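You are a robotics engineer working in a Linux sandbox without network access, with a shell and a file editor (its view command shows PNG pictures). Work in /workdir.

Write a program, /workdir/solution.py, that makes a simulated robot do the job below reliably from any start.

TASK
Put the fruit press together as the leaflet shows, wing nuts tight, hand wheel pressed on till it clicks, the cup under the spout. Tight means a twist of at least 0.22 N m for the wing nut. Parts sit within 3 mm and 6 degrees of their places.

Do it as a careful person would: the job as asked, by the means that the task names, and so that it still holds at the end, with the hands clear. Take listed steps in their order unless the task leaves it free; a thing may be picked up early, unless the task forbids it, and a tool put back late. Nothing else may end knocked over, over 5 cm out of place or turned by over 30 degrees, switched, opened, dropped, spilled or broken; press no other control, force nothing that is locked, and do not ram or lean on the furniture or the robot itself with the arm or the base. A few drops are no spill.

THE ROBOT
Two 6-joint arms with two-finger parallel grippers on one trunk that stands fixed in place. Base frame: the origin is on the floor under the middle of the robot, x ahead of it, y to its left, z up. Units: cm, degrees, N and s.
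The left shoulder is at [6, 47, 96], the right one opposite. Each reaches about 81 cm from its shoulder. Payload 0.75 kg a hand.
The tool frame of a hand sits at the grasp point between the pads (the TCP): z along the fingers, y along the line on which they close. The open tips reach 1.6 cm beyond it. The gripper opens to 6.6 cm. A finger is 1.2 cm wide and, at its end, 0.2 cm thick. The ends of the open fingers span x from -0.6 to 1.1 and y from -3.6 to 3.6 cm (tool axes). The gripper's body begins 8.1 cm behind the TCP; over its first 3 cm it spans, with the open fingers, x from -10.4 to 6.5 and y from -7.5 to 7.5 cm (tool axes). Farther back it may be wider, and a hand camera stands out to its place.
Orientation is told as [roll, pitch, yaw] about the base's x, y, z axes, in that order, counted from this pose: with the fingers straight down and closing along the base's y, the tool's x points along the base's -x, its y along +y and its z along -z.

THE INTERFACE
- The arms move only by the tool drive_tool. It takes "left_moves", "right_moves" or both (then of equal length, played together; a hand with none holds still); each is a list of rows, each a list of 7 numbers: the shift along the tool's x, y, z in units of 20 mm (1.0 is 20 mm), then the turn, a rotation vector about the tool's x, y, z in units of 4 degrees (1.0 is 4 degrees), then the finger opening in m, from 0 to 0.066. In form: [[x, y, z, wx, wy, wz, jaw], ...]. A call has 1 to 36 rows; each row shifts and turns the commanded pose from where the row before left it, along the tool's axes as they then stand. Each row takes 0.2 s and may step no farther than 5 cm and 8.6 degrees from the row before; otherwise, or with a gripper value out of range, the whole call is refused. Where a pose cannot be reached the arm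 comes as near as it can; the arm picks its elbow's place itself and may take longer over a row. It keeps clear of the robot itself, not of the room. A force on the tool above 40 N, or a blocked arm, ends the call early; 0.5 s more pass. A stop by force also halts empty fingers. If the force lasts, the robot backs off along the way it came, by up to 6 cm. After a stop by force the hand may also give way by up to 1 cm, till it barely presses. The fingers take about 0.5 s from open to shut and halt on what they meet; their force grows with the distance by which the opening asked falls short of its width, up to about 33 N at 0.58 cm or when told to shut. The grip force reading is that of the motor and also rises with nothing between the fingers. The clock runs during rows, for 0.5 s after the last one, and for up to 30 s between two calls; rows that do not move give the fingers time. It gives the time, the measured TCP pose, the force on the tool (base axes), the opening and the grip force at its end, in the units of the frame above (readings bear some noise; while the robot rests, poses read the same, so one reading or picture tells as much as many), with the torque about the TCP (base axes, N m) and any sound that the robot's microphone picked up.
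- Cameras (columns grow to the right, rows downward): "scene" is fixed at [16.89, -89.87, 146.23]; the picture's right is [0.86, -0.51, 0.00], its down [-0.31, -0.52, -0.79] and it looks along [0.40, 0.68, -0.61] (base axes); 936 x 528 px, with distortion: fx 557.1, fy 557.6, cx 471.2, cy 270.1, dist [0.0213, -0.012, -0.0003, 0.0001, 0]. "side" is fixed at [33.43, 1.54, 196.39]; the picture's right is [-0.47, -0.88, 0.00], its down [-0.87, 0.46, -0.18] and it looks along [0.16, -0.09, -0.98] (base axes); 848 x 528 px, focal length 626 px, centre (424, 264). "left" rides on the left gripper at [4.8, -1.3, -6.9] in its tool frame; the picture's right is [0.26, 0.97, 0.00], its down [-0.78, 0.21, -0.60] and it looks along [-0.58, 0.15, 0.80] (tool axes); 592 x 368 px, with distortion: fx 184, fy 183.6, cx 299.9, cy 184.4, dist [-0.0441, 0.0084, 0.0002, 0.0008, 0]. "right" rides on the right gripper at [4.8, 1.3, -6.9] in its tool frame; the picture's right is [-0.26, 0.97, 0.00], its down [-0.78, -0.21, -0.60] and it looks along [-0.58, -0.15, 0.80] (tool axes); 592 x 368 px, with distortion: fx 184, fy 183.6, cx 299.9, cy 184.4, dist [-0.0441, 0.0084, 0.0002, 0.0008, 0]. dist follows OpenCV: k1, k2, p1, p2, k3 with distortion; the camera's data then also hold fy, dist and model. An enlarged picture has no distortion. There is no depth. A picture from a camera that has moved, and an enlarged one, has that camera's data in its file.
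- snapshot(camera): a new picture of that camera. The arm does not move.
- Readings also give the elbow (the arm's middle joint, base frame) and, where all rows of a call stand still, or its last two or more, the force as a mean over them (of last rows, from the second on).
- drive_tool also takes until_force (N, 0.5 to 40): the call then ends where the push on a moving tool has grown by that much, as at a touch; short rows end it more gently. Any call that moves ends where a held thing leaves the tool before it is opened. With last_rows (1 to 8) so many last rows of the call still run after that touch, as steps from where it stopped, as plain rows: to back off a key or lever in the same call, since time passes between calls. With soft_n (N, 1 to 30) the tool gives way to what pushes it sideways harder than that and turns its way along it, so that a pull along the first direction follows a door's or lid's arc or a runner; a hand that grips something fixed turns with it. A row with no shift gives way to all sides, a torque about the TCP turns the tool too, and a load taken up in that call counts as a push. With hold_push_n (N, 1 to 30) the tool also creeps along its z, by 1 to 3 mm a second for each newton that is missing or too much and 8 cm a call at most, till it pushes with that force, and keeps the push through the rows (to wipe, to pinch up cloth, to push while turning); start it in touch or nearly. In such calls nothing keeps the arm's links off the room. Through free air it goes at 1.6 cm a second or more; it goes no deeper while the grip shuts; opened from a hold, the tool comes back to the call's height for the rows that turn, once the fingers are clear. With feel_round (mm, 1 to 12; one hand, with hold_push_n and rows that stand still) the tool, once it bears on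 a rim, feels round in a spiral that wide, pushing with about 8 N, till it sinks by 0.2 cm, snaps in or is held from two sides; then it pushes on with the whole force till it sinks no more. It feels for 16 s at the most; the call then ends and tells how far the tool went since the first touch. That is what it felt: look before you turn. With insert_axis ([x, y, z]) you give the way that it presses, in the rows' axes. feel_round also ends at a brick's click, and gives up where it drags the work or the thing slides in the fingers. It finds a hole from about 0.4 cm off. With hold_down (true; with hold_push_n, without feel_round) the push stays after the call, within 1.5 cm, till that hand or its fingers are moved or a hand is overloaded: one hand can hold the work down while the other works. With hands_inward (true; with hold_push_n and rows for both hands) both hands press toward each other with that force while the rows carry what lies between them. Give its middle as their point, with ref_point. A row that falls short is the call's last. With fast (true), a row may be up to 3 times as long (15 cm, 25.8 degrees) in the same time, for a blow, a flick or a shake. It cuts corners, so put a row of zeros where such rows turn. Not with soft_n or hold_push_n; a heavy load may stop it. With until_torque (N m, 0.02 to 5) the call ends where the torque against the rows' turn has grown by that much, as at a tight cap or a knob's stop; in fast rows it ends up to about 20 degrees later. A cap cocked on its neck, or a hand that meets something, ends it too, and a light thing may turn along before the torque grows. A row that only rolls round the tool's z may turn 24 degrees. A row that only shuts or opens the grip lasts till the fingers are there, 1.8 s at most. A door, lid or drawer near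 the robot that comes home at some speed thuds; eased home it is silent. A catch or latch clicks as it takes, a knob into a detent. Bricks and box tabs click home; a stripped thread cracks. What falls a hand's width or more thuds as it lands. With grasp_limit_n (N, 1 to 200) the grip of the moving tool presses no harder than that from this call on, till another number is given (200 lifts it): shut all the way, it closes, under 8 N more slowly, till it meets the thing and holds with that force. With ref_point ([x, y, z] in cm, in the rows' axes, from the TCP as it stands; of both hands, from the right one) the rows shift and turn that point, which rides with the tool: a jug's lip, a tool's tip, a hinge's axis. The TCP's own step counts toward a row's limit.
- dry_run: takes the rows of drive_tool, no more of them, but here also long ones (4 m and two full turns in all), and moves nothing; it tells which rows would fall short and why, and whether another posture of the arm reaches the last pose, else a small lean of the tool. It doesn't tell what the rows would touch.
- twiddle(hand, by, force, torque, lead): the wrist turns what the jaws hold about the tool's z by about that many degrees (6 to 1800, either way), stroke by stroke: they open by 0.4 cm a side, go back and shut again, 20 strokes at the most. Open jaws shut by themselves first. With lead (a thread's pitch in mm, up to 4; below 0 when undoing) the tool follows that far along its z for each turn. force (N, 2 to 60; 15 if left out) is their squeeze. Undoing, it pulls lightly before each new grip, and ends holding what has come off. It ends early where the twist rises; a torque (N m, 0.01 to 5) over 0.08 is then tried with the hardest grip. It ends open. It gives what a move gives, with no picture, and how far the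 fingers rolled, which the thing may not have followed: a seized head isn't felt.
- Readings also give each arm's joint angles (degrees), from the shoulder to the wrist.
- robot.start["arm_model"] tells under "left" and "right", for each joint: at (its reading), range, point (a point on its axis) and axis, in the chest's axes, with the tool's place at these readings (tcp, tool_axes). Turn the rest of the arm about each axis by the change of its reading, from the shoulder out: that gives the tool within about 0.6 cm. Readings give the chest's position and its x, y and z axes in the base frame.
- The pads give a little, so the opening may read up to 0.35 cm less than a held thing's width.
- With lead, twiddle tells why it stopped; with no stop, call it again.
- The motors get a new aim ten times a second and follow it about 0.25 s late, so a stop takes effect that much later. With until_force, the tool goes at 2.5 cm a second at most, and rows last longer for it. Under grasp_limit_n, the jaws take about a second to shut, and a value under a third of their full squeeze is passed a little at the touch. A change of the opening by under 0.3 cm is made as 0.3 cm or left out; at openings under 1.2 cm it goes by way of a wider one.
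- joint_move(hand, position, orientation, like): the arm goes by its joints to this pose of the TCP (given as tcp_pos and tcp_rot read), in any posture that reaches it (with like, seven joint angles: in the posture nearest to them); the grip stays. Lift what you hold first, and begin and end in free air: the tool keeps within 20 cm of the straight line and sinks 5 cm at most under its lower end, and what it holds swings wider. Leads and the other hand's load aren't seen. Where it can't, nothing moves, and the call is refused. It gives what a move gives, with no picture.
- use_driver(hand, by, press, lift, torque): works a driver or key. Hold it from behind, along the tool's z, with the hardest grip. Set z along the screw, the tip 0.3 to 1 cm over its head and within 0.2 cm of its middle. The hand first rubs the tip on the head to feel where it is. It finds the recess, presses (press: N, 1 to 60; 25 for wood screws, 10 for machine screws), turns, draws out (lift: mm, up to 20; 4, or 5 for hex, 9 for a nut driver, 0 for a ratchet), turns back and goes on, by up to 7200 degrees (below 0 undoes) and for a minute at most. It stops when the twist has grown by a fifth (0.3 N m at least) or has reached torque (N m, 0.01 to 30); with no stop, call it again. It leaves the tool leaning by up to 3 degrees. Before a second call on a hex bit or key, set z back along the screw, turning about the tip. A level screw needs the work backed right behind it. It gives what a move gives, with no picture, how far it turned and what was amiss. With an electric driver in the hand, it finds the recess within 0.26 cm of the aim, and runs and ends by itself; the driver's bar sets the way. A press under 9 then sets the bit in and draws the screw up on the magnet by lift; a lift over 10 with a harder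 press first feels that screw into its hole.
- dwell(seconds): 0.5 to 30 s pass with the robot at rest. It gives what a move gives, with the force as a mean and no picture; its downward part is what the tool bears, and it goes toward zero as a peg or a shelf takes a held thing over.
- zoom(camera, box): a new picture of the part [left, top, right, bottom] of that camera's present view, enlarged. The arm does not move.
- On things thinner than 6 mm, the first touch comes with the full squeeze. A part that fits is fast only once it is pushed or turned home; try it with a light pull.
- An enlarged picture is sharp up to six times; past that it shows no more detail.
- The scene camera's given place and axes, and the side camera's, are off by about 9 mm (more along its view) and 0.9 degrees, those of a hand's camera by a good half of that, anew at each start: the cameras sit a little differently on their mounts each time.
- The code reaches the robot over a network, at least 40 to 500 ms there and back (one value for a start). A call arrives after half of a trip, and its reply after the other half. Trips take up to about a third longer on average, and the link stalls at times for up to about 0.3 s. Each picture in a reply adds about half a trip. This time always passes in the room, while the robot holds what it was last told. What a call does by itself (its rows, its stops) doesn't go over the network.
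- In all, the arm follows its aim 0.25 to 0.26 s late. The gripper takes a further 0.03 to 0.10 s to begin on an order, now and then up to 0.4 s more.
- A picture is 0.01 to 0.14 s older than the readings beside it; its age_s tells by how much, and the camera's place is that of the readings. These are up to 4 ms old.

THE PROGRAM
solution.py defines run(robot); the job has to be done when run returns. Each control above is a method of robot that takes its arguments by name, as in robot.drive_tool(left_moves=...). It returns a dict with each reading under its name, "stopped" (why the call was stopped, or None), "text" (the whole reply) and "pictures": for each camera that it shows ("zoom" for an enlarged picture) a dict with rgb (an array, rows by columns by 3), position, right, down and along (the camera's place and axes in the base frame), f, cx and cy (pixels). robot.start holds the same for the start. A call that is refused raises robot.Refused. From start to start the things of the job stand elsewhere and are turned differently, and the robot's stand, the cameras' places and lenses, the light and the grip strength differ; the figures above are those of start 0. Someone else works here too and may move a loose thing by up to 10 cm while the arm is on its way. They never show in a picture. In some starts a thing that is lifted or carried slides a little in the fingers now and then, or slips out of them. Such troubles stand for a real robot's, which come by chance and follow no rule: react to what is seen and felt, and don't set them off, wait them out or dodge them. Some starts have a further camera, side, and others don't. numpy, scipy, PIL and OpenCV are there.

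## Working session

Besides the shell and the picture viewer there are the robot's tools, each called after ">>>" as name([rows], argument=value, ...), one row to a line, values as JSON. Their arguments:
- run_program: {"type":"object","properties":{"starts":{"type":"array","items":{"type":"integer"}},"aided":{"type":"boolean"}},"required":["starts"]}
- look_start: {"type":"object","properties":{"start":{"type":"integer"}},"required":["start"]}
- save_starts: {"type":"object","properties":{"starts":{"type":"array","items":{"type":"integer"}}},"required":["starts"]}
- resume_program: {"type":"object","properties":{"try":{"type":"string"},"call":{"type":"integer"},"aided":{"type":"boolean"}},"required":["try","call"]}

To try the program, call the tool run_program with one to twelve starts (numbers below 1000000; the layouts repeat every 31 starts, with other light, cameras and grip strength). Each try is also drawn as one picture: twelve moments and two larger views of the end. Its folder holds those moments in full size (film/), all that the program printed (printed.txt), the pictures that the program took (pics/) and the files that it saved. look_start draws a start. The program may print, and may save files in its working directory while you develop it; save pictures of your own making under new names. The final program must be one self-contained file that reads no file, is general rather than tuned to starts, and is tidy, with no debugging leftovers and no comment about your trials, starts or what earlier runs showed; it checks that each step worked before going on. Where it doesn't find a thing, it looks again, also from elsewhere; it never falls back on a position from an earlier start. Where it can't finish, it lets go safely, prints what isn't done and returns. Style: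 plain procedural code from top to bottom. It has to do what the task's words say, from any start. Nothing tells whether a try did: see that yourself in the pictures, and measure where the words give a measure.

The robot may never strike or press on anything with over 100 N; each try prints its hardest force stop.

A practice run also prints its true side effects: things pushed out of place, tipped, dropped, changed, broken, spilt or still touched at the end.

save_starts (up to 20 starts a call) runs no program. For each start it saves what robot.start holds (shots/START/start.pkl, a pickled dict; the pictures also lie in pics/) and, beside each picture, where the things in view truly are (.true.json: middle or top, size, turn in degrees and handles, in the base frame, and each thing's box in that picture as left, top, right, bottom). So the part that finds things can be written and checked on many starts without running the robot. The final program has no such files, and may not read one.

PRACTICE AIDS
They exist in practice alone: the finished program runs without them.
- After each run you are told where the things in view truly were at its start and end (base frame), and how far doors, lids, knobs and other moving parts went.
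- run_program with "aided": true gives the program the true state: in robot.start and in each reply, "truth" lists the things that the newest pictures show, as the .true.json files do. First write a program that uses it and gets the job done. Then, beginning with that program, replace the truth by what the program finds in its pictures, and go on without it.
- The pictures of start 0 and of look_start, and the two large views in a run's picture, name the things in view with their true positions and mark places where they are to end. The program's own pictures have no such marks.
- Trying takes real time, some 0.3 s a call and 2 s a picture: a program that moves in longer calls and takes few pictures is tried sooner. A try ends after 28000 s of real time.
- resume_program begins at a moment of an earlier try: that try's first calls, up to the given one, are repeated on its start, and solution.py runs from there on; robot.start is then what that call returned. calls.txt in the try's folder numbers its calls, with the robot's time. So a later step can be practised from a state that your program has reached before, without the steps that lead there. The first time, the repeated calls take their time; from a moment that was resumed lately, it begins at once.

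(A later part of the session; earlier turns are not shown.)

```bash
cd /workdir/dev; cat src/k_handle.py src/l_fasten.py src/m_job.py; cat full.py patch.py load.py
```

```text
# ---------------------------------------------------------------- taking and setting parts

SLIDING = np.array([0.15, 0.02, 0.15, 0.4, 3, 0.4])
SHIFTING = np.array([0.5, 0.5, 0.1, 1, 1, 6])
SETTLING = np.array([0.1, 0.1, 0.1, 2, 2, 4])
SURE_ENOUGH, TO_TABLE = 0.06, 0.7


def near(arm, T, way, posture):
    travel(arm, joints_for(arm, shifted(T, way), posture))
    rest(arm)


def settle(arm, goal, point, way, tolerance):
    """Come along way until the point (in the tool's frame) lies where the tool pose goal puts it; tells what is missing."""
    for attempt in range(5):
        run_up(arm, goal, way)
        miss = gap(tool_pose(arm) @ at(*point), goal @ at(*point))
        if attempt and -miss[:3] @ unit(way) > 0.7:
            break
        learn(arm, 0.85 * miss, apply(goal, point))
        if norm(miss[:3]) < tolerance:
            break
    return norm(miss[:3])


def grasp_pose(move):
    return place(move.thing) @ move.thing.kind.alike[move.take.index] @ move.grip.T


def look_at_fingers(arm, thing, play):
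    """Measure a thing at or between the fingers, with the fixed cameras if the hand's own does not show it."""
    points = np.vstack([outline(thing.kind, place(thing)), ball(tool_pose(arm)[:3, 3], 2.5)])
    seen = look(thing, [arm.fingers], points, [arm.camera], play)
    second = seen or look(thing, [arm.fingers], points, fixed_cameras(), play)
    return seen if second is None else second


def hold(arm, thing, grip):
    """The jaws have shut: the thing now lies between the pads, squared to them."""
    T = inverse(tool_pose(arm)) @ place(thing)
    slip = inverse(grip) @ inverse(T)
    reseat(thing, pose(rot(rotvec(slip[:3, :3]) * [1, 0, 1]), slip[:3, 3] * Y) @ T, np.zeros(6), arm)
    doubt(thing, [0.15, 0.06, 0.15, 1.5, 3, 1.5])
    arm.held, arm.width, thing.seated = thing, arm.opening, False


def let_go(move, T, sigma=SETTLING):
    """Leave the held part, which will then have that pose, and draw the hand back."""
    arm, thing = move.arm, move.thing
    rest(arm)
    for daring in (0, 0.5):
        out = way_out(arm, true_joints(arm), move.grip, hindrances(arm), scenery(shapes_of([thing])), daring=daring)
        if out.cost < np.inf:
            break
    reseat(thing, T, sigma)
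    arm.held = None
    set_jaws(arm, out.opening)
    run_back(arm, out.way)


def run_back(arm, way):
    glide(arm, shifted(tool_pose(arm), way))
    rest(arm)


def grasp(move):
    arm, thing, way = move.arm, move.thing, move.take.way
    planned = place(thing)
    set_jaws(arm, move.take.opening)
    near(arm, grasp_pose(move), way, move.take.q)
    for share in (0.6, 0):
        if look_at_fingers(arm, thing, SHIFTING) is False:
            lose(thing)
            raise Setback(f'the {thing.kind.name} is not where it was')
        if norm(gap(planned, place(thing)) * [1, 1, 1, 0.2, 0.2, 0.1]) > 2.5:
            raise Setback(f'the {thing.kind.name} has shifted')
        glide(arm, *[shifted(grasp_pose(move), way * part) for part in ((1, 0.75) if share else (0.2,))])
        if settle(arm, shifted(grasp_pose(move), way * share), np.zeros(3), way * 0.15, 0.3 if share else 0.2) > 0.7:
            run_back(arm, way * (1 - share))
            doubt(thing, SHIFTING)
            raise Setback(f'the fingers did not get round the {thing.kind.name}')
    if thing.kind is NUT:
        glide(arm, shifted(grasp_pose(move), -Z * TO_TABLE))
        shut(arm)
    else:
        set_jaws(arm, 0, grasp_limit_n=200)
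    if abs(arm.opening - move.grip.width + 0.15) > 0.4:
        set_jaws(arm, move.take.opening)
        run_back(arm, way)
        lose(thing)
        raise Setback(f'the fingers missed the {thing.kind.name}')
    hold(arm, thing, thing.kind.alike[move.take.index] @ move.grip.T)
    arm.errand = move


def draw_out(move, path):
    """Lift the held part by these shifts; if it sticks, leave it where it is."""
    arm, start, before = move.arm, tool_pose(move.arm), place(move.thing)
    stopped = drive(arm, aims_for(arm, postures_to(arm, [shifted(start, shift) for shift in path], 0.5)), True)['stopped']
    if stopped or tool_pose(arm)[2, 3] - start[2, 3] < min(path[-1][2] - 1.6, 1.0):
        with suppress(Setback):
            glide(arm, start)
        let_go(move, before, 2.5 * SETTLING)
        raise Setback(f'the {move.thing.kind.name} sticks')


def goal_of(move, shift=0.0, home=False):
    """Where the part is to be let go, or to come to rest, as things are now known."""
    where = move.put.spot
    T = (where.homes if home else where.places)[move.put.index] @ inverse(move.thing.kind.alike[move.take.index])
    return shifted(place(where.anchor) @ inverse(where.origin) @ T, shift)


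def entry_of(move):
    """How far over its goal the part meets the rim."""
    return move.put.spot.rim - (goal_of(move) - goal_of(move, home=True))[2, 3]


def tool_for(move, shift=0.0):
    return goal_of(move, shift) @ inverse(own_pose(move.thing))


def foot_of(move):
    """The middle of the held part's underside, in the tool's frame."""
    return apply(own_pose(move.thing) @ move.thing.kind.alike[move.take.index], np.zeros(3))


def miss_of(move):
    """The shift from the held part's foot to its goal."""
    return apply(tool_for(move), foot_of(move)) - apply(tool_pose(move.arm), foot_of(move))


def mouth_of(move):
    return apply(tool_for(move, Z * entry_of(move)), foot_of(move))


def widest_doubt(move):
    """The standard deviation of the held part's foot against its spot, as a vector the way it is greatest."""
    J = (sway(move.thing, mouth_of(move)) - sway(move.put.spot.anchor, mouth_of(move)))[:3] * [[1], [1], [0.6]]
    values, vectors = np.linalg.eigh(J @ world.P @ J.T)
    return vectors[:, -1] * np.sqrt(values[-1])


def look_at_seat(move, cameras):
    thing, anchor = move.thing, move.put.spot.anchor
    marks = [anchor] if anchor.kind is RACK else [world.base] + [t for t in world.things if t.kind is YOKE and t.seated]
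    return look(thing, marks, np.vstack([outline(thing.kind, place(thing)), ball(mouth_of(move), 4)]), cameras, 3 * SLIDING)


def take_aim(move, wary):
    """Measure the part against its seat. The other hand's camera helps, from the sides where doubt is left."""
    helper = other_arm(move.arm)
    rest(move.arm)
    doubt(move.thing, SLIDING / 2)
    look_at_seat(move, [camera for camera in world.cameras if camera is not helper.camera or not parked(helper)])
    for limit in (0 if wary else SURE_ENOUGH, SURE_ENOUGH):
        if norm(widest_doubt(move)) > limit and watch(helper, ball(mouth_of(move) + Z, 1.5), move.thing, unit(widest_doubt(move))):
            look_at_seat(move, [helper.camera])


def peck(move, scatter):
    """Dab the part at the rim, righting the aim each time, until it dips in."""
    arm, entry = move.arm, entry_of(move)
    depth = 0.6 if entry else 0.3
    for k in range(5 if scatter else 3):
        aside = scatter * np.array([np.cos(2.5 * k), np.sin(2.5 * k), 0]) * (k > 0)
        run_up(arm, tool_for(move, Z * (entry - depth) + aside), Z * (depth + 0.6))
        miss = miss_of(move)
        if -miss[2] < entry - 0.25 or entry < 0.5 and norm(miss[:2] + aside[:2]) < 0.08:
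            return True
        learn(arm, np.r_[0.8 * (miss + aside)[:2], np.zeros(4)], apply(tool_pose(arm), foot_of(move)))
    return False


def lower(move):
    """Take the part down until it stands or sticks; tells whether it may be let go there."""
    entry = entry_of(move)
    for depth in np.unique([1.2, entry + 0.4, entry + 1.0, entry + 1.6]):
        glide(move.arm, tool_for(move, Z * (entry - depth)))
        sunk = entry + miss_of(move)[2]
        if sunk < min(entry - 0.7, 0.55):
            return False
        if depth > entry and min(entry - 0.3, move.put.spot.deep_enough) < sunk < depth - 0.15:
            return True
    return sunk > min(entry - 0.4, entry / 2)


def thread_in(move):
    """Bring the part from just over its rim down into its seat."""
    arm, where, entry = move.arm, move.put.spot, entry_of(move)
    way = 0.8 * unit(where.path[0])
    for attempt in range(5):
        with suppress(Bump):
            settle(arm, tool_for(move, Z * (entry + 0.6)), foot_of(move), way, 0.3)
            take_aim(move, attempt % 2)
            settle(arm, tool_for(move, Z * (entry + 0.4)), foot_of(move), way, 0.15)
            if peck(move, 0.05 * attempt * bool(entry)) and (not entry or lower(move)) and (not where.finish or where.finish(move)):
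                return
        draw_out(move, [Z * (entry + 0.8 + miss_of(move)[2])])
    raise Setback(f'the {move.thing.kind.name} did not go in')


def present_grip(move):
    """The grip as it has turned out."""
    T = inverse(own_pose(move.thing) @ move.thing.kind.alike[move.take.index])
    return Record(T=T, width=move.arm.opening + 0.12, opening=move.grip.opening + move.arm.opening + 0.12 - move.grip.width, cost=0.0)


def deliver(move, exact):
    """Carry the held part to its spot and leave it there."""
    arm, thing, where = move.arm, move.thing, move.put.spot
    for attempt in range(3):
        stance = stance_at(thing, where, arm, present_grip(move))
        move.put = move.put if stance is NO_WAY else stance
        near(arm, tool_for(move), where.path[-1] + Z, move.put.q)
        doubt(thing, SLIDING)
        look_at_seat(move, [arm.camera])
        q = joints_for(arm, tool_for(move), move.put.q)
        if excess(arm, q) < 1 and room_left(arm, q, arm.opening, hindrances(arm), where.daring) > -0.1 + 0.2 * (attempt == 0):
            break
    else:
        raise Setback(f'the {thing.kind.name} sits badly in the fingers')
    glide(arm, *[tool_for(move, shift) for shift in [where.path[-1] + Z, *where.path[::-1]] if norm(shift) > entry_of(move) + 0.9])
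    if exact or where.rim:
        thread_in(move)
    else:
        settle(arm, tool_for(move, Z * 0.6), foot_of(move), Z * 0.8, 0.25)
        lower(move)
    let_go(move, goal_of(move, home=True))


def carry(move, exact):
    """Make the move. A part that is already on its way into the spot is only pushed on."""
    park(other_arm(move.arm))
    grasp(move)
    miss, turn = miss_of(move), gap(tool_pose(move.arm), tool_for(move))[3:]
    if norm(miss[:2]) < 0.5 and norm(turn) < 20 and -miss[2] < entry_of(move) - 0.5 and not move.put.spot.finish and lower(move):
        return let_go(move, goal_of(move, home=True))
    draw_out(move, move.take.spot.path)
    look_at_fingers(move.arm, move.thing, 3 * SLIDING)
    deliver(move, exact)


def put_aside(arm):
    """Put what the hand holds back where it stood, or on a free place of the table."""
    errand = arm.errand
    if norm(miss_of(errand)[:2]) < 1 and -miss_of(errand)[2] < entry_of(errand) + 0.5:
        draw_out(errand, [Z * (entry_of(errand) + 1.5 + miss_of(errand)[2])])
    move = Record(thing=arm.held, arm=arm, grip=present_grip(errand), cost=0.0, take=errand.take)
    source = errand.take.spot
    back = [source] if source.anchor.kind is RACK and source is not errand.put.spot else []
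    arm.errand = move
    for stop in chain(back, islice(free_places(move.thing, [[move]]), 80)):
        move.put = stance_at(move.thing, stop, arm, move.grip)
        if move.put is not NO_WAY:
            return deliver(move, False)
    move.put = errand.put
    raise Setback(f'there is no place to put down the {move.thing.kind.name}')


def inspect(thing, play, closely=False):
    """Look at a thing that has been let go, from elsewhere too if it does not show. It is lost if it is not there."""
    points, marks = outline(thing.kind, place(thing), 1.6), [world.base]
    seen = None if closely else look(thing, marks, points, world.cameras, play)
    for arm in free_arms(points[0]):
        if not seen and watch(arm, points[::5], thing, unit(world.random.normal(size=3)) * closely):
            seen = look(thing, marks, points, world.cameras if closely else [arm.camera], play)
    if seen is False:
        lose(thing)
        raise Setback(f'the {thing.kind.name} is not where it was put')


# ---------------------------------------------------------------- wing nuts and hand wheel
# A nut is turned by the level hand, which swings about the post and takes a new grip for each stroke.

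PILOT, PITCH, NUT_TRAVEL, WING_HEIGHT = 0.13, 0.125, 0.92, 1.7
ENOUGH_TWIST, SLIPPING_TWIST, FIRST_TURN = 0.42, 0.2, 66


def post_top(side):
    return place(world.base) @ at(0, side * POST_Y, POST_TOP)


def level_tool(side, azimuth, height):
    """The tool that reaches past the post from that side, its pads that high over the post's top."""
    R = turns(2, azimuth + 180) @ turns(1, 90)
    return post_top(side) @ pose(R, Z * height - R @ [PAD_X_OFFSET, 0, -0.4])


def azimuth_of(arm):
    return heading(place(world.base)[:3, :3].T @ -tool_pose(arm)[:3, 2]) % 360


def swing_range(arm, side):
    """The least and the greatest azimuth from which the level hand can work at the post."""
    others = scenery(shapes_of([t for t in world.things if t.kind is not NUT and not t.hand]) + room())
    middle, ends = heading(apply(inverse(post_top(side)), arm.shoulder)) % 360, []
    for sign in (-1, 1):
        reach, q = 0, NEUTRAL
        while reach < 66:
            q = joints_for(arm, level_tool(side, middle + sign * (reach + 2), 0.85), q)
            if strain(arm, q) == np.inf or room_left(arm, q, 5.2, others) < TIGHT:
                break
            reach += 2
        ends.append(middle + sign * reach)
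    return ends


def nut_arm(side):
    return max(world.arms, key=lambda arm: np.ptp(swing_range(arm, side)) + side * arm.shoulder[1] / 4)


def nut_seat(side=1):
    return seat(at(0, side * POST_Y, POST_TOP - PILOT), ROUND, PILOT, grips=NUT.square_grips, finish=lambda move: start_thread(move, side),
                swings=[about_post(side, share * FIRST_TURN) for share in (1 / 3, 2 / 3, 1)])


def about_post(side, turn):
    """The motion that screws a nut that far down the post."""
    return post_top(side) @ at(yaw=-turn) @ inverse(post_top(side))


def start_thread(move, side):
    """Turn the held nut on the post's tip, pressing lightly; a pull tells whether the thread has taken."""
    arm = move.arm
    arc = [shifted(about_post(side, turn) @ tool_pose(arm), -0.4 * Z) for turn in np.linspace(0, FIRST_TURN, 24)]
    glide(arm, *arc)
    down = tool_pose(arm)
    glide(arm, shifted(down, Z * 0.9))
    if tool_pose(arm)[2, 3] - down[2, 3] < 0.35:
        move.put.spot.homes = about_post(side, FIRST_TURN) @ np.array(move.put.spot.homes)
        return True
    glide(arm, *[shifted(T, Z * 1.3) for T in arc[::-1]])
    return False


def swing(arm, side, azimuth, height, jaw, **options):
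    """Swing the level hand about the post, or about the nut where it has hold of it; tells the twist that the arm then reads."""
    start, postures = azimuth_of(arm), [true_joints(arm)]
    drawn = gap(level_tool(side, start, height), tool_pose(arm))[:3] * [1, 1, 0] * (0.2 < arm.opening < 4)
    for share in easing(int(abs(azimuth - start) / 7.2) + 3):
        postures.append(joints_for(arm, shifted(level_tool(side, start + (azimuth - start) * share, height), drawn), postures[-1]))
    arm.jaw = jaw
    reply = drive(arm, aims_for(arm, postures[1:]), jaw == 0, **options)
    return np.nan if reply['stopped'] else reply[arm.name + '_ft_torque'][2]


def tighten(arm, nut, side):
    """Run the nut down stroke by stroke until the twist has grown well over that of the idle swing."""
    low, high = swing_range(arm, side)
    steps, slips, misses = np.linspace(high, low, 2 + int((high - low) / 22))[1:], 0, 0
    depth = post_top(side)[2, 3] - place(nut)[2, 3]
    park(other_arm(arm))
    set_jaws(arm, 5.2, may_stop=True, grasp_limit_n=200)
    tool = level_tool(side, (low + high) / 2, WING_HEIGHT - depth)
    near(arm, tool, -4.5 * tool[:3, 2], NEUTRAL)
    glide(arm, shifted(tool, -4.5 * tool[:3, 2]), tool)
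    swing(arm, side, high, WING_HEIGHT - depth, 5.2)
    idle = [[swing(arm, side, azimuth, WING_HEIGHT - depth, 5.2)] for azimuth in steps]
    for _ in range(48):
        level = WING_HEIGHT - depth
        swing(arm, side, high, level, 5.2)
        learn(arm, 0.5 * gap(tool_pose(arm), level_tool(side, high, level)), apply(post_top(side), Z * level))
        if shut(arm, 22)['stopped']:
            shut(arm, 22)
        by_tips, misses = arm.opening > 3.1, misses + (arm.opening < 0.1)
        for azimuth, readings in zip(steps, idle):
            reading = swing(arm, side, azimuth, level, 0, grasp_limit_n=200 if by_tips else 22)
            twist = reading - np.median(readings)
            if not twist < (SLIPPING_TWIST if by_tips else ENOUGH_TWIST):
                break
            readings.append(reading)
        slips += by_tips and twist > SLIPPING_TWIST
        tight = twist > ENOUGH_TWIST or slips > 3
        depth = NUT_TRAVEL if tight else min(depth + PITCH * (0.5 if high - low > 112 else 0.25), NUT_TRAVEL)
        reseat(nut, post_top(side) @ at(z=-depth, yaw=azimuth_of(arm) + 90 * (arm.opening > 3.1)), [0.05, 0.05, 0.25, 1, 1, 15])
        set_jaws(arm, 5.2, may_stop=True, grasp_limit_n=200)
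        if tight or misses > 2:
            break
    run_back(arm, -4.5 * tool_pose(arm)[:3, 2])
    inspect(nut, [0, 0, 0.3, 0, 0, 20])
    if not tight or post_top(side)[2, 3] - place(nut)[2, 3] < NUT_TRAVEL - 0.25:
        raise Setback('the wing nut is still loose')


def wheel_seat():
    yoke = next((thing for thing in world.things if thing.kind is YOKE and thing.seated), None)
    return seat(at(z=PIN_FOOT + YOKE_HOME * (not yoke)), WHEEL.alike, PIN_TOP - PIN_FOOT, anchor=yoke, finish=press_home)


def press_home(move):
    """Push the held wheel down, harder and harder until it clicks, righting any tilt and sideways push on the way."""
    arm, hub = move.arm, place(move.thing)[:3, 3]
    reply = rest(arm)
    start, upright = arm.aim, tool_pose(arm)
    for force in np.minimum(np.arange(4, 46, 2.5), 36):
        surplus = (reply[arm.name + '_ft_force'] - Z * force) * [0.5, 0.5, 0.9]
        tilt = gap(tool_pose(arm), upright) * [0, 0, 0, 1, 1, 1]
        aim = arm.aim + bracing(arm, arm.q, surplus, hub - upright[:3, 3]) + correction(arm, tilt, hub)
        reply = drive(arm, np.linspace(arm.aim, aim, 4)[[1, 2, 3, 3]], True)
        clicked = 'snap' in reply['text'] or 'click' in reply['text']
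        if clicked or reply['stopped']:
            break
    drive(arm, np.linspace(arm.aim, start, 7), True)
    return clicked


# ---------------------------------------------------------------- the job

SETBACKS = 6


def check_table():
    """Loose things that the fixed cameras no longer show in their places count as lost."""
    views = [take_view(camera) for camera in fixed_cameras()]
    for thing in list(world.things):
        if not thing.seated and thing.kind not in (BASE, LEAFLET):
            fits = [found.quality for found in (measure(thing, view) for view in views) if found and found.count > 60]
            if fits and max(fits) < 0.35:
                with suppress(Setback):
                    inspect(thing, SHIFTING)


def loose(kind):
    return [thing for thing in world.things if thing.kind is kind and not thing.seated]


def tidy_up(kind):
    """Empty the hands and bring the knowledge of the table up to date."""
    for arm in world.arms:
        if arm.held:
            put_aside(arm)
    check_table()
    for thing in list(world.lost):
        if (thing.T[:3, 3].any() or thing.kind is kind and not loose(kind)):
            if locate(thing):
                world.lost.remove(thing)
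            else:
                reseat(thing, np.eye(4), STANDING)
    if not loose(kind):
        raise Setback(f'no {kind.name} was found')


def middle_of(thing):
    return apply(place(thing), thing.kind.middle)


def arrivals(kind, target):
    return [thing for thing in loose(kind) if norm(middle_of(thing) - apply(target.homes[0], kind.middle)) < 2.5]


def choose_move(kind, seat_for):
    """The next move toward seating a part of that kind, and whether it ends in the seat."""
    target = seat_for()
    things = arrivals(kind, target) or loose(kind)
    move = rescuing_move(kind)
    move = next_move(things, target) if move is NO_WAY else move
    move = clearing_move(things, seat_for) if move is NO_WAY else move
    for daring in (0.25, 0.5, 0.75):
        move = next_move(things, target, daring) if move is NO_WAY else move
    if move is NO_WAY:
        raise Setback(f'no arm can bring the {kind.name} to its place')
    return move, move.put.spot is target


def sits_well(thing, target):
    """Whether the thing is seen at home in its seat. A first look that speaks against it is checked from close by."""
    kind, expected = thing.kind, place(thing)
    for closely in (False, True):
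        inspect(thing, 2.5 * SETTLING, closely)
        home = place(target.anchor) @ inverse(target.origin) @ target.homes[0]
        off, tilt = middle_of(thing) - apply(home, kind.middle), abs(wrap(lean(place(thing)), 180))
        if norm(off[:2]) < {CUP: 0.2, STAVE: 0.55}.get(kind, 0.35) and abs(off[2]) < 0.3 and tilt < (8 if kind is STAVE else 5):
            return True
        if not closely:
            reseat(thing, expected, 2 * SETTLING)
    return False


def install(kind, *which):
    """Bring a part of that kind to its seat and see that it sits there."""
    setbacks = 0
    for _ in range(16):
        try:
            target = kind.seat(*which)
            for thing in arrivals(kind, target):
                if not thing.hand:
                    thing.seated = sits_well(thing, target)
                    if thing.seated:
                        return thing
                    print(f'trying again: the {kind.name} sits askew')
            tidy_up(kind)
            move, last = choose_move(kind, lambda: kind.seat(*which))
            carry(move, last)
            if not last:
                inspect(move.thing, 2.5 * SETTLING)
        except Setback as setback:
            print(f'trying again: {setback}')
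            setbacks += 1
            if setbacks > SETBACKS:
                break
    raise Setback(f'the {kind.name} could not be put in its place')


def fasten(side):
    nut = None
    for _ in range(SETBACKS):
        nut = nut if nut and nut.seated else install(NUT, side)
        try:
            return tighten(nut_arm(side), nut, side)
        except Setback as setback:
            print(f'trying again: {setback}')
    raise Setback('a wing nut could not be tightened')


def fill_pockets():
    for k in pocket_order():
        install(STAVE, k)


STRAINER.seat, STAVE.seat, HOOP.seat, SLEEVE.seat = strainer_seat, pocket_seat, hoop_seat, sleeve_seat
YOKE.seat, NUT.seat, WHEEL.seat, CUP.seat = yoke_seat, nut_seat, wheel_seat, cup_seat
STEPS = [('the strainer', install, STRAINER), ('the staves', fill_pockets), ('the hoop', install, HOOP),
         ('the left sleeve', install, SLEEVE, 1), ('the right sleeve', install, SLEEVE, -1), ('the yoke', install, YOKE),
         ('the left wing nut', fasten, 1), ('the right wing nut', fasten, -1), ('the hand wheel', install, WHEEL), ('the cup', install, CUP)]


def run(robot):
    set_up(robot)
    done = 0
    try:
        survey()
        for _, step, *details in STEPS:
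            step(*details)
            done += 1
    except Setback as setback:
        print(f'giving up: {setback}; not done: ' + ', '.join(step[0] for step in STEPS[done:]))
    for arm in world.arms:
        with suppress(Setback):
            if arm.held:
                put_aside(arm)
        with suppress(Setback):
            park(arm)
# dev runner: the whole job with logs and checkpoints
import harness
from harness import *
from show import grid
def wrap_(name,before=None,after=None):
    f=G[name]
    def w(*a,**k):
        if before: before(*a,**k)
        r=f(*a,**k)
        if after: after(r,*a,**k)
        return r
    G[name]=w
def shots(p,r=3,cams=None,th=()):
    ims=[]
    for c in cams or world.cameras:
        if sees(c,ball(p,1.5))>0.1:
            v=take_view(c,ball(p,r));ims.append(draw(v,th) if th else v.rgb)
    if ims: grid(ims,f'shot_{DEV.n}.jpg',cols=2,w=700)
def truth_of(thing):
    c=apply(place(thing),thing.kind.middle)
    L=[t for t in DEV.truth or [] if thing.kind.name in t['name'] and 'centre' in t]
    if not L: return ''
    t=min(L,key=lambda t:norm(np.array(t['centre'])-c));return f"truth{np.array(t['centre'])} est{c}"
def say(*a): log('SAY',*a);print(*a)
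G['print']=say
wrap_('choose_move',after=lambda r,*a:(lambda m,last:log(f'MOVE {m.thing.kind.name} {m.arm.name} {gname(m.grip)} cost {m.cost:.1f}',place(m.thing)[:2,3],'direct' if last else f'relay {m.put.spot.places[0][:2,3]}','idx',m.put.index,'open',m.take.opening,m.put.opening))(*r))
wrap_('hold',before=lambda arm,thing,grip:log('  held',arm.opening,gap(inverse(grip),inverse(tool_pose(arm))@place(thing))))
wrap_('peck',after=lambda r,m,*a:log('  peck',r,miss_of(m)))
wrap_('lower',after=lambda r,m:log('  lower',r,miss_of(m),DEV.reply[m.arm.name+'_ft_force']))
wrap_('inspect',after=lambda r,t,*p:log('  inspect',t.kind.name,(inverse(place(world.base))@place(t))[:3,3],f'lean {lean(place(t)):.1f}',err_of(t)))
def err_of(thing):
    B=place(world.base);N=at(*(np.round(B[:2,3]/5)*5),74);c=apply(N@inverse(B)@place(thing),thing.kind.middle)
    L=[t for t in DEV.truth or [] if thing.kind.name in t['name'] and 'centre' in t]
    if not L: return ''
    t=min(L,key=lambda t:norm(np.array(t['centre'])-c));return f"err{c-t['centre']} tilt {t.get('tilt')}/{abs(wrap(lean(place(thing)),180)):.0f}"
wrap_('look_at_seat',after=lambda r,m,c:log('  seat look',r,*[v.camera.name for v in DEV.rec],'doubt',widest_doubt(m),err_of(m.thing)))
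import io
DEV.rec=[]
_tv=G['take_view']
def tv_(camera,points=None):
    v=_tv(camera,points);DEV.rec.append(v);return v
G['take_view']=tv_
def slim(v): return Record(camera=v.camera.name,lens=v.lens,stance=v.stance,png=cv2.imencode('.png',v.rgb,[16,1])[1])
def recorded(name):
    f=G[name]
    def w(*a,**k):
        b=io.BytesIO();P_(b).dump(({k:v for k,v in vars(world).items()},[x for x in a if not(isinstance(x,list) and x and hasattr(x[0],'image'))]));n=DEV.n;DEV.rec=[]
        given=[v for x in a if isinstance(x,list) and x and hasattr(x[0],'image') for v in x]
        r=f(*a,**k)
        if DEV.rec and cfg.get('REC',True) and (name=='look' or DEV.step>1):
            os.makedirs('rec',exist_ok=True)
            st=[fr.name for fr in traceback.extract_stack() if fr.name not in('w','<lambda>')][-5:]
            with open(f'rec/{n}_{name}.pkl','wb') as o: P_(o).dump(dict(state=b.getvalue(),views=[slim(v) for v in DEV.rec],given=[slim(v) for v in given],truth=DEV.truth,stack=st,result=r,after=(world.x,np.diag(world.P).copy())))
        return r
    G[name]=w
recorded('look');recorded('find')
class Slim(P_):
    pass
wrap_('turn_nut',after=lambda r,t,v:log('  nut pose',place(t)[:3,3],f'lean {lean(place(t)):.0f} roll {np.degrees(np.arcsin(place(t)[2,0])):.0f} yaw {heading(place(t)[:3,0]):.0f}'))
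wrap_('start_thread',after=lambda r,*a:log('  thread',r))
wrap_('press_home',after=lambda r,*a:log('  click',r))
wrap_('lose',before=lambda t:log('  LOSE',t.kind.name,place(t)[:3,3]))
wrap_('locate',after=lambda r,t:log('  LOCATE',t.kind.name,r,place(t)[:3,3]))
wrap_('put_aside',before=lambda a:log('  PUT ASIDE'))
wrap_('swing',after=lambda r,arm,side,az,h,jaw,**k:DEV.swings.append(f'{az:.0f}:{r:.2f}' + (f'/{arm.opening:.2f}' if not jaw else 'o')))
DEV.swings=[]
def once(name):
    """finished top-level calls are remembered so that a resumed run skips them"""
    f=G[name]
    def w(*a,**k):
        if DEV.inside: return f(*a,**k)
        DEV.step+=1
        if DEV.step<=len(DEV.done): return DEV.done[DEV.step-1]
        if DEV.step>DEV.stop: raise Stop
        DEV.inside=True
        try: r=f(*a,**k)
        finally:
            DEV.inside=False
            if DEV.swings: log('  swings',' '.join(DEV.swings));DEV.swings.clear()
        DEV.done.append(r)
        if name=='survey': inventory();log('lost',[t.kind.name for t in world.lost])
        checkpoint(f'{DEV.step} {name}',DEV.done)
        return r
    G[name]=w
class Stop(Exception): pass
DEV.step=0;DEV.done=[];DEV.inside=False;DEV.stop=999
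for n in ('survey','pocket_order','install','tighten'): once(n)
cfg={};exec(open('/workdir/dev/cfg.py').read(),globals(),cfg)
def main(robot):
    if robot.start['t']>1:
        DEV.reply=robot.start
        G['set_up']=lambda r:None
        DEV.done=restore(cfg['CK'],robot)
    DEV.stop=cfg.get('STOP',999);DEV.fits=cfg.get('FITS',False)
    G['STEPS']=[(n,G[f.__name__] if f.__name__!='w' else f,*d) for n,f,*d in G['STEPS'] if not any(x in n for x in cfg.get('SKIP',()))]
    with suppress(Stop):
        if 'hook' in cfg: cfg['hook']()
        harness.run(robot)
def run(robot): guarded(main,robot)
import sys
def sub(f,a,b,n=1):
    p='/workdir/dev/src/'+f if not f.startswith('/') else f
    import glob
    p=glob.glob(p+'*')[0];s=open(p).read()
    assert s.count(a)==n,(f,s.count(a),a)
    open(p,'w').write(s.replace(a,b))
def func(f,name,new):
    import glob,re
    p=glob.glob('/workdir/dev/src/'+f+'*')[0];s=open(p).read()
    m=re.search(r'^def '+name+r'\(.*?(?=^\S|\Z)',s.replace('\n','\n'),re.S|re.M)
    i=s.index('def '+name+'(') if s.startswith('def '+name+'(') else s.index('\ndef '+name+'(')+1
    m=re.search(r'\n\n\n|\n*\Z',s[i:]);j=i+m.start()
    open(p,'w').write(s[:i]+new.strip('\n')+s[j:])
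import glob,os
os.environ.setdefault('OMP_NUM_THREADS','1')
def load(g,upto='z'):
    for f in sorted(glob.glob('/workdir/dev/src/*.py')):
        if os.path.basename(f)[0]<=upto: exec(compile(open(f).read(),f,'exec'),g)
```

```bash
cd /workdir/dev; cat harness.py; cat mock.py; cat q.sh lg.py rd.sh jq.py; cat t_far.py; cat t_why.py | head -40
```

```text
# development harness: logging, overlays, checkpoints
from load import load
load(globals())
import pickle,time,os,sys,glob,traceback,builtins
np.set_printoptions(precision=2,suppress=True,linewidth=200)
G=globals();DEV=Record(n=0,pic=0,t0=time.time(),log=None,views=[],save=True,truth={},reply=None)
def log(*a):
    if DEV.log is None: DEV.log=open('log.txt','a')
    builtins.print(f'[{DEV.n}]',*[np.round(x,2) if isinstance(x,(float,np.floating,np.ndarray)) else x for x in a],file=DEV.log,flush=True)
NAMED={k:v for k,v in G.items() if isinstance(v,Record) and hasattr(v,'planes')}
NAMED['NO_WAY']=NO_WAY
class P_(pickle.Pickler):
    def persistent_id(s,o):
        if isinstance(o,Record):
            for k,v in NAMED.items():
                if o is v: return k
        if isinstance(o,Proxy): return 'robot'
        if isinstance(o,Record) and hasattr(o,'take'): return 'move'
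class U_(pickle.Unpickler):
    def persistent_load(s,k): return NAMED.get(k)
    def find_class(s,m,n): return Record if n in('Record','SimpleNamespace') else super().find_class(m,n)
def checkpoint(label,extra=None):
    with open(f'ck_{DEV.n}.pkl','wb') as f: P_(f).dump((vars(world),DEV.n,extra))
    log('== CHECKPOINT',label,f'real {time.time()-DEV.t0:.0f} cpu {time.process_time():.0f} mem {__import__("resource").getrusage(0).ru_maxrss//1000}')
def restore(path,robot=None):
    w,DEV.n,extra=U_(open(path,'rb')).load();vars(world).update(w);world.robot=robot;[vars(a).setdefault('bias',np.zeros(6)) for a in world.arms];return extra
class Proxy:
    def __init__(s,r): s._r=r;s.start=r.start;s.Refused=r.Refused
    def __getattr__(s,k):
        def f(**a):
            try: r=getattr(s._r,k)(**a)
            except s._r.Refused as e: log('REFUSED',k,str(e)[:200]);raise
            DEV.n+=1;DEV.reply=r
            if 'truth' in r and k in('zoom','snapshot'): DEV.truth=r['truth']
            if k not in('zoom','snapshot'):
                h=a.get('hand') or ('left' if 'left_moves' in a else 'right')
                builtins.print(DEV.n,round(r['t'],1),'<'.join(f.name for f in traceback.extract_stack()[-3:-10:-1] if f.name not in('w','<lambda>','drive','follow','<listcomp>'))[:50],h[0],r[h+'_tcp_pos'],r[h+'_tcp_rot'],'F',r[h+'_ft_force'],r[h+'_ft_torque'],r[h+'_finger_gap'],r['stopped'] or '',file=open('readings.txt','a'))
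            head='\n'.join(l for l in r['text'].split('\n') if not l.startswith(('t:','left_','right_','chest','left joints allow','right joints allow','stops so far')))
            if k not in('zoom','snapshot') and (r['stopped'] or head.strip()): log('TEXT',k,r['stopped'],head[:400].replace('\n',' | '))
            return r
        return f
DEV.verbose=False
_mv=make_view
def make_view(camera,picture):
    flush();v=_mv(camera,picture);v.rgb=picture['rgb'];v.n=DEV.n;v.things=[];DEV.views.append(v);return v
def draw(v,things,scale=1):
    im=v.rgb.copy() if scale==1 else cv2.resize(v.rgb,None,fx=scale,fy=scale,interpolation=cv2.INTER_CUBIC)
    for t in things:
        P,D=visible_marks(t,v.camera,v.lens,v.stance,600)
        uv=project(v.lens,apply(inverse(place(v.camera,v.stance)),P))
        for u in (uv+0.5)*scale-0.5: cv2.circle(im,(int(u[0]*16),int(u[1]*16)),10,(255,0,255),-1,cv2.LINE_AA,4)
    return im
def flush():
    DEV.views.clear()
_measure=measure
def measure(thing,view):
    f=_measure(thing,view)
    if f and DEV.fits: log('  fit',view.camera.name,f'f{view.lens.f[0]:.0f}',thing.kind.name if thing.kind else 'fingers',f.count,f'q{f.quality:.2f} s{f.surprise:.1f}',f.nudge)
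    return f
DEV.fits=False
_fit=fit
def fit(thing,view,*a):
    r=_fit(thing,view,*a)
    if DEV.save and hasattr(view,'rgb') and DEV.fits:
        view.things.append(thing);os.makedirs('ov',exist_ok=True)
        cv2.imwrite(f'ov/{view.n}.jpg',draw(view,view.things)[...,::-1],[1,88])
    return r
def gname(g): return f"{round(np.degrees(np.arccos(np.clip(-g.T[2,2],-1,1))))}{'w' if g.width>2.7 else ''}{'^' if g.T[2,0]>0.01 else ''}"
def inventory():
    for t in world.things: log(' ',t.kind.name,place(t)[:3,3],round(heading(place(t)[:,0])),'seated'*t.seated)
def guarded(f,robot):
    try: f(Proxy(robot))
    except Exception: log(traceback.format_exc());print(traceback.format_exc()[-600:])
    log(f'END real {time.time()-DEV.t0:.0f} cpu {time.process_time():.0f}')
_fb=find_base
def find_base(views):
    with open('views.pkl','wb') as f: P_(f).dump((vars(world),DEV.n,views))
    _fb(views)
_search=search
def search(kind,views,area=WORK_AREA,ways=(0,)):
    t0=time.process_time();R=_search(kind,views,area,ways)
    if kind is not BASE: log(' search',kind.name,len(views),'|'.join(f'{T[0,3]:.1f},{T[1,3]:.1f},{T[2,3]:.1f} {heading(T[:,0]):.0f} s{q:.2f}' for T,q in R[:2]),f'{time.process_time()-t0:.1f}s')
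    return R
_fit2=fit
def fit(thing,view,*a):
    r=_fit2(thing,view,*a)
    if r is False and DEV.bad and hasattr(view,'rgb') and thing.kind:
        os.makedirs('bad',exist_ok=True);f=DEV.last;n=f'bad/{view.n}_{view.camera.name}_{thing.kind.name}'
        log('  misfit',view.camera.name,thing.kind.name,f.count,f'q{f.quality:.2f} s{f.surprise:.1f}',f.nudge)
        x,P=world.x,world.P;believe(f);cv2.imwrite(n+'.jpg',draw(view,[thing])[...,::-1],[1,85]);world.x,world.P=x,P
    return r
DEV.bad=True
_measure2=measure
def measure(thing,view):
    DEV.last=_measure2(thing,view);return DEV.last
# offline test of the whole job: ideal arms, stubbed vision, collision audit of every row
from t_plan import *
import dbg,traceback,importlib
G=vars(dbg);src={}
for f in ('l_fasten','m_job'): exec(compile(open(f'/workdir/dev/src/{f}.py').read(),f'/workdir/dev/src/{f}.py','exec'),G)
M=Record(width={},out=[],worst={},calls=0,pics=0,label='',rows=0)
def note(s): print(s,end=' ',flush=True)
class Fake:
    class Refused(Exception): pass
    def __init__(s): s.cmd={a.name:a.q+sag_and_friction(a,a.q)[0] for a in world.arms};s.q={a.name:a.q.copy() for a in world.arms};s.gap={'left':6.6,'right':6.6}
    def go(s,a,aim):
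        s.cmd[a.name]=aim;sag,fr=sag_and_friction(a,s.q[a.name]);s.q[a.name]=np.clip(s.q[a.name],aim-sag-fr,aim-sag+fr);M.rows+=1
        if AUDIT: audit(a,s.q[a.name],s.gap[a.name])
    def reply(s,text=''):
        M.calls+=1;r=dict(t=0,stopped=None,text=text)
        for a in world.arms:
            q=s.q[a.name];T=forward(a,q)
            r.update({a.name+'_joint angles':np.insert(q*a.mirror,2,0),a.name+'_tcp_pos':T[:3,3],a.name+'_tcp_rot':Rotation.from_matrix(T[:3,:3]@FINGERS_DOWN).as_euler('xyz',degrees=True),
                      a.name+'_finger_gap':s.gap[a.name],a.name+'_ft_torque':[0,0,M.twist()],a.name+'_ft_force':[0,0,0]})
        return r
    def drive_tool(s,**k):
        a=next(a for a in world.arms if a.name+'_moves' in k);rows=np.array(k[a.name+'_moves']);T=forward(a,s.cmd[a.name])
        if not 1<=len(rows)<=36 or norm(rows[:,:3]).max()*2>5 or norm(rows[:,3:6]).max()*4>8.6 or not np.isfinite(rows).all():
            note(f'REFUSED[{len(rows)} {norm(rows[:,:3]).max()*2:.1f} {norm(rows[:,3:6]).max()*4:.1f} {sys._getframe(3).f_code.co_name}/{sys._getframe(4).f_code.co_name}]');raise s.Refused
        for r in rows:
            T=T@pose(rot(r[3:6]*4),r[:3]*2);s.gap[a.name]=r[6]*100 if r[6]>0 else M.width[a.name]
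            s.go(a,backward(a,T,s.cmd[a.name]))
        return s.reply('snap')
    def joint_move(s,hand,position,orientation,like):
        a=next(a for a in world.arms if a.name==hand);s.go(a,np.delete(like,2)*a.mirror);return s.reply()
M.twist=lambda:0.0
AUDIT=True
def audit(a,q,gap_):
    if M.label in('tighten','press_home','start_thread') and M.rows%5: return
    sh=arm_shapes(a,q,gap_)[:5]
    o=other_arm(a);T=[t for t in world.things if t is not a.held and not (t is M.thing and M.label in ('grasp','carry','draw_out','deliver','tighten','let_go'))]
    O=shapes_of(T)+room()+arm_shapes(o,o.q,o.opening);names=[t.kind.name for t in T]+['table','wall','trunk']+['other']*7
    if a.held and M.label not in('let_go','thread_in','lower','grasp','draw_out','press_home','start_thread'): sh.append((a.held.kind,tool_at(a,q)@own_pose(a.held)))
    if clearance(sh,scenery(O),0.1)<-0.12:
        d,n=min((clearance([x],scenery([y]),1),(NAMES+['held'])[i]+'/'+names[j]) for i,x in enumerate(sh) for j,y in enumerate(O))
        f=sys._getframe(3);st=[]
        while f and len(st)<7: st.append(f.f_code.co_name);f=f.f_back
        key=M.thing.kind.name[:3]+':'+n+'@'+'<'.join([x for x in st if x not in('drive','follow','call','w')][:2])
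        M.worst[key]=min(M.worst.get(key,0),d)
def wrap_(name,before=None,after=None):
    f=G[name]
    def w(*a,**k):
        old,M.label=M.label,name
        if before: before(*a,**k)
        try: r=f(*a,**k)
        finally: M.label=old
        return after(r,*a,**k) if after else r
    G[name]=w
def bf(m): M.width[m.arm.name]=m.grip.width-0.15;M.thing=m.thing
wrap_('grasp',bf);wrap_('draw_out');wrap_('carry')
for n in('let_go','thread_in','press_home','deliver'): wrap_(n)
def lower(m): G['glide'](m.arm,tool_for(m,-Z*(0.2+goal_of(m)[2,3]-goal_of(m,home=True)[2,3])));return True
G['lower']=lower;wrap_('lower')
_st=G['start_thread']
def start_thread(m,side):
    g=G['glide'];n=[0]
    def once(*a,**k):
        n[0]+=1
        if n[0]==1: g(*a,**k)
    G['glide']=once
    try: return _st(m,side)
    finally: G['glide']=g
G['start_thread']=start_thread;wrap_('start_thread')
def bt(arm,nut,side):
    n=[0];M.width[arm.name]=0.9;M.thing=nut;note(f'sw{np.ptp(swing_range(arm,side)):.0f}')
    def tw(): n[0]+=1;return 0.0 if n[0]<25 else 1.0
    M.twist=tw
def at_(r,*a): M.twist=lambda:0.0
wrap_('tighten',bt,at_)
def nm(r,kind,*a):
    m,last=r
    if not last or m.cost>10: note(f'{m.thing.kind.name[:3]}:{m.arm.name[0]}{gname(m.grip)}:{m.cost:.0f}'+'>'*(not last)+'!'*(kind is not m.thing.kind))
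    return r
wrap_('choose_move',after=nm)
def tv(c,p=None): M.pics+=1;return Record(camera=c)
import warnings;warnings.simplefilter("ignore")
G.update(TO_TABLE=0.3,turn_nut=lambda *a:0,widest_doubt=lambda m:X*(0.1 if os.environ.get('HELP') else 0.01),take_view=tv,fit=lambda t,v,l=0:True,measure=lambda t,v:None,survey=lambda:None,set_up=lambda r:None,print=lambda s:note('{'+s.replace('trying again: ','')+' '+M.thing.kind.name+'@'+'>'.join(f.name for f in traceback.extract_tb(sys.exc_info()[2]) if f.name not in('w','install','<lambda>','run'))+'}'))
if os.environ.get('QUICK'):
    def f_(m): pass
    def d_(m,last): M.thing=m.thing;reseat(m.thing,goal_of(m,home=True),STANDING)
    G.update(carry=d_,park=lambda a:0,inspect=lambda *a:0,tighten=lambda *a:0,check_table=lambda:0)
G['SETBACKS']=1 if os.environ.get('QUICK') else 2
def prepare(s):
    setup(s);world.robot=Fake();M.worst={};M.calls=M.pics=M.rows=0;M.thing=world.base
    for a in world.arms: a.aim=world.robot.cmd[a.name]
if os.environ.get('SKIP'): G['STEPS']=[s for s in G['STEPS'] if not any(x in s[0] for x in os.environ['SKIP'].split(','))]
if __name__=='__main__':
  for s in map(int,sys.argv[1:]):
    prepare(s);t0=time.process_time();print(s,place(world.base)[:2,3],end=' ')
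    try: G['run'](world.robot)
    except Exception: traceback.print_exc(limit=-4)
    print(f'| {M.calls} calls {M.rows} rows {M.pics} pics',round(time.process_time()-t0),'s',{k:round(float(v),1) for k,v in M.worst.items()} or '',flush=True)
#!/bin/bash
sed 's/{no arm can bring the \([a-z]*\)[^}]*}/NO-\1/g; s/\(NO-[a-z]* \)\1*/\1/g; s/{giving up[^}]*}//; s/| 0 calls 0 rows 0 pics//' "$@" | cut -c1-420
# usage: lg.py run from to [maxchars]  : condensed log between call numbers
import sys,glob,re
d=sorted(glob.glob('/workdir/runs/*'+sys.argv[1]))[-1];a,b=(int(sys.argv[2]),int(sys.argv[3])) if len(sys.argv)>3 else (0,99999)
brief=len(sys.argv)<=3;out=[];last=None
for l in open(d+'/log.txt').read().split('\n'):
    m=re.match(r'\[(\d+)\]',l)
    if not m: 
        if l.strip(): out.append(l[:200])
        continue
    if not a<=int(m[1])<=b or ' search ' in l and 'S' not in sys.argv: continue
    if brief and not re.search('SAY|MOVE|LOSE|LOCATE|TEXT|REFUSED|END|Trace|ASIDE',l): continue
    l=re.sub(r'\(the readings are.*|; the commanded pose.*| open [\d. ]+$|trying again: ','',l);l=re.sub(r'\[ +','[',re.sub(' +',' ',l))
    if l==last: continue
    last=l;out.append(l[:190])
print(d,*out,sep='\n')
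#!/bin/bash
# usage: rd.sh run from to
d=$(ls -d /workdir/runs/*$1 | tail -1); awk -v a=$2 -v b=$3 '$1>=a && $1<=b' $d/readings.txt | tr -d ',' | cut -c1-190
# usage: jq.py run from to : joint angles of logged readings
from rv import *
import re
r=load_rec(recs(sys.argv[1])[0],False);d=sorted(glob.glob('/workdir/runs/*'+sys.argv[1]))[-1];last={}
for l in open(d+'/readings.txt'):
    n=int(l.split()[0]);h=l.split()[3];v=[eval(x) for x in re.findall(r'\[[^\]]*\]',l)[:4]];arm=world.arms[h=='l']
    T=pose(turns(2,v[1][2])@turns(1,v[1][1])@turns(0,v[1][0])@FINGERS_DOWN,v[0]);q=last[h]=backward(arm,T,last.get(h,NEUTRAL))
    if int(sys.argv[2])<=n<=int(sys.argv[3]): builtins.print(n,l.split()[2][:20],h,q.round(1),v[2],'STOP'*('stopped' in l))
from t_why import *
for s in map(int,sys.argv[1:]):
    prepare(s);st=Record(kind=STAVE)
    print(s,pocket_order())
    for k in (0,9,1,8):
        for nb in ((),((k+1)%10,),((k-1)%10,),((k+1)%10,(k-1)%10)):
            m=best_move(st,[pocket_seat(k,nb)])
            print(' ',k,nb,'-' if m is NO_WAY else f'{m.arm.name} {gname(m.grip)} gc{m.grip.cost:.1f} {m.cost:.1f} q{m.put.q.round(0)} askew{m.put.spot.costs[m.put.index]:.1f} w{m.grip.width}')
import os;os.environ['QUICK']='1'
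from mock import *
from builtins import print
def lay(): print([(t.kind.name[:3],*place(t)[:2,3].round(0).astype(int).tolist(),round(heading(place(t)[:,0]))) for t in world.things if not t.seated and t.kind is not STAVE])
def first(kind,near=None):
    T=things(kind);return T[0] if near is None else min(T,key=lambda t:norm(place(t)[:2,3]-near))
def src(t,company=()):
    for a in world.arms: why(t,resting_spot(t.kind,place(t),company),a,f'src{place(t)[:2,3]}')
def tgt(t,*w):
    for a in world.arms: why(t,t.kind.seat(*w),a,'tg')
from builtins import print
```

```bash
cd /workdir/dev; grep -n -i -A3 -B6 "out of reach" ../runs/051_start78/log.txt | head -60; grep -c "" ../runs/051_start78/log.txt; grep -il "out of reach" ../runs/051*/*.txt
```

```text
288-[996]   held 3.49 [ 0.08  0.15 -0.32 -0.08  0.71  0.1 ]
289-[1001]   seat look True right doubt [-0.2  -0.05 -0.09] 
290-[1005]   lower True [-0.11 -0.06  0.18] [-4.3, 0.5, 5.5]
291-[1012]   nut pose [ 53.77 -44.16  74.84] lean 90 roll 20 yaw 100
292-[1012]   inspect nut [  3.61 -39.24   0.84] lean 90.0 
293-[1014] MOVE nut right 90w cost 4.8 [ 53.75 -44.14] direct idx 17 open 4.6 4.6
294:[1016] TEXT drive_tool None right hand out of reach, approached as far as the arm can: row 9 (row 9: the arm can't take that pose from this posture; short by 2.6 cm and 6.0 degrees)
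295-[1016] REFUSED drive_tool row 1 steps farther than a row can; nothing moved
296-[1016] SAY trying again: the robot refused a move
297-[1018] MOVE nut right 90w cost 4.8 [ 53.75 -44.14] direct idx 17 open 4.6 4.6
317
../runs/051_start103/log.txt
../runs/051_start66/log.txt
../runs/051_start75/log.txt
../runs/051_start77/log.txt
../runs/051_start78/log.txt
```

```bash
cd /workdir/dev; grep -h -i "out of reach\|REFUSED" ../runs/0[45]*/log.txt | sed 's/^\[[0-9]*\] //' | sed 's/[0-9.]\+/N/g' | sort | uniq -c | sort -rn | head -20; grep -h "TEXT" ../runs/05[01]*/log.txt | sed 's/^\[[0-9]*\] //' | sed 's/-\?[0-9.]\+/N/g' | cut -c1-260 | sort | uniq -c | sort -rn | head -30; for s in 103 66 75 77; do grep -i "out of reach" ../runs/051_start$s/log.txt | head -3 | cut -c1-250; done
```

```text
    110 SAY trying again: the robot refused a move
     78 REFUSED joint_move it found no way there; nothing moved
     41 REFUSED drive_tool row N steps farther than a row can; nothing moved
      7 TEXT drive_tool None right hand out of reach, approached as far as the arm can: row N (row N: the arm can't take that pose from this posture; short by N cm and N degrees)
      2 TEXT drive_tool None left hand out of reach, approached as far as the arm can: row N (row N: the arm can't take that pose from this posture; short by N cm and N degrees)
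      1 TEXT drive_tool None left hand out of reach, approached as far as the arm can: row N (row N: the arm would meet the robot's body; short by N cm and N degrees)
      1 TEXT drive_tool None left hand out of reach, approached as far as the arm can: row N (row N: the arm is stretched; short by N cm and N degrees)
     29 TEXT drive_tool stopped in row N (right hand): the force on the tool passed its limit at N N (the readings are from after the stop); the commanded pose is now the measured one stopped in row N (right hand): the force on the tool passed its limit at N N (the re
     12 TEXT drive_tool stopped in row N (right hand): the held thing left the tool; the commanded pose is now the measured one stopped in row N (right hand): the held thing left the tool; the commanded pose is now the measured one
     11 TEXT drive_tool stopped in row N (left hand): the held thing left the tool; the commanded pose is now the measured one stopped in row N (left hand): the held thing left the tool; the commanded pose is now the measured one
      9 TEXT drive_tool stopped in row N (left hand): the force on the tool passed its limit at N N (the readings are from after the stop); the commanded pose is now the measured one stopped in row N (left hand): the force on the tool passed its limit at N N (the read
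      5 TEXT drive_tool None heard: snap
      3 TEXT drive_tool None right hand out of reach, approached as far as the arm can: row N (row N: the arm can't take that pose from this posture; short by N cm and N degrees)
      2 TEXT drive_tool None left hand out of reach, approached as far as the arm can: row N (row N: the arm can't take that pose from this posture; short by N cm and N degrees)
      1 TEXT drive_tool stopped in row N (right hand): the force on the tool passed its limit at N N (the readings are from after the stop); the commanded pose is now the measured one heard: snap | stopped in row N (right hand): the force on the tool passed its limit 
      1 TEXT drive_tool stopped in row N (left hand): the held thing left the tool; the commanded pose is now the measured one heard: thud | stopped in row N (left hand): the held thing left the tool; the commanded pose is now the measured one
      1 TEXT drive_tool None left hand out of reach, approached as far as the arm can: row N (row N: the arm is stretched; short by N cm and N degrees)
[936] TEXT drive_tool None left hand out of reach, approached as far as the arm can: row 32 (row 32: the arm can't take that pose from this posture; short by 1.7 cm and 0.0 degrees)
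[958] TEXT drive_tool None left hand out of reach, approached as far as the arm can: row 3 (row 3: the arm is stretched; short by 2.3 cm and 1.0 degrees)
[974] TEXT drive_tool None right hand out of reach, approached as far as the arm can: row 20 (row 20: the arm can't take that pose from this posture; short by 0.3 cm and 3.0 degrees)
[209] TEXT drive_tool None right hand out of reach, approached as far as the arm can: row 12 (row 12: the arm can't take that pose from this posture; short by 2.1 cm and 4.0 degrees)
[343] TEXT drive_tool None left hand out of reach, approached as far as the arm can: row 9 (row 9: the arm can't take that pose from this posture; short by 2.1 cm and 2.0 degrees)
```

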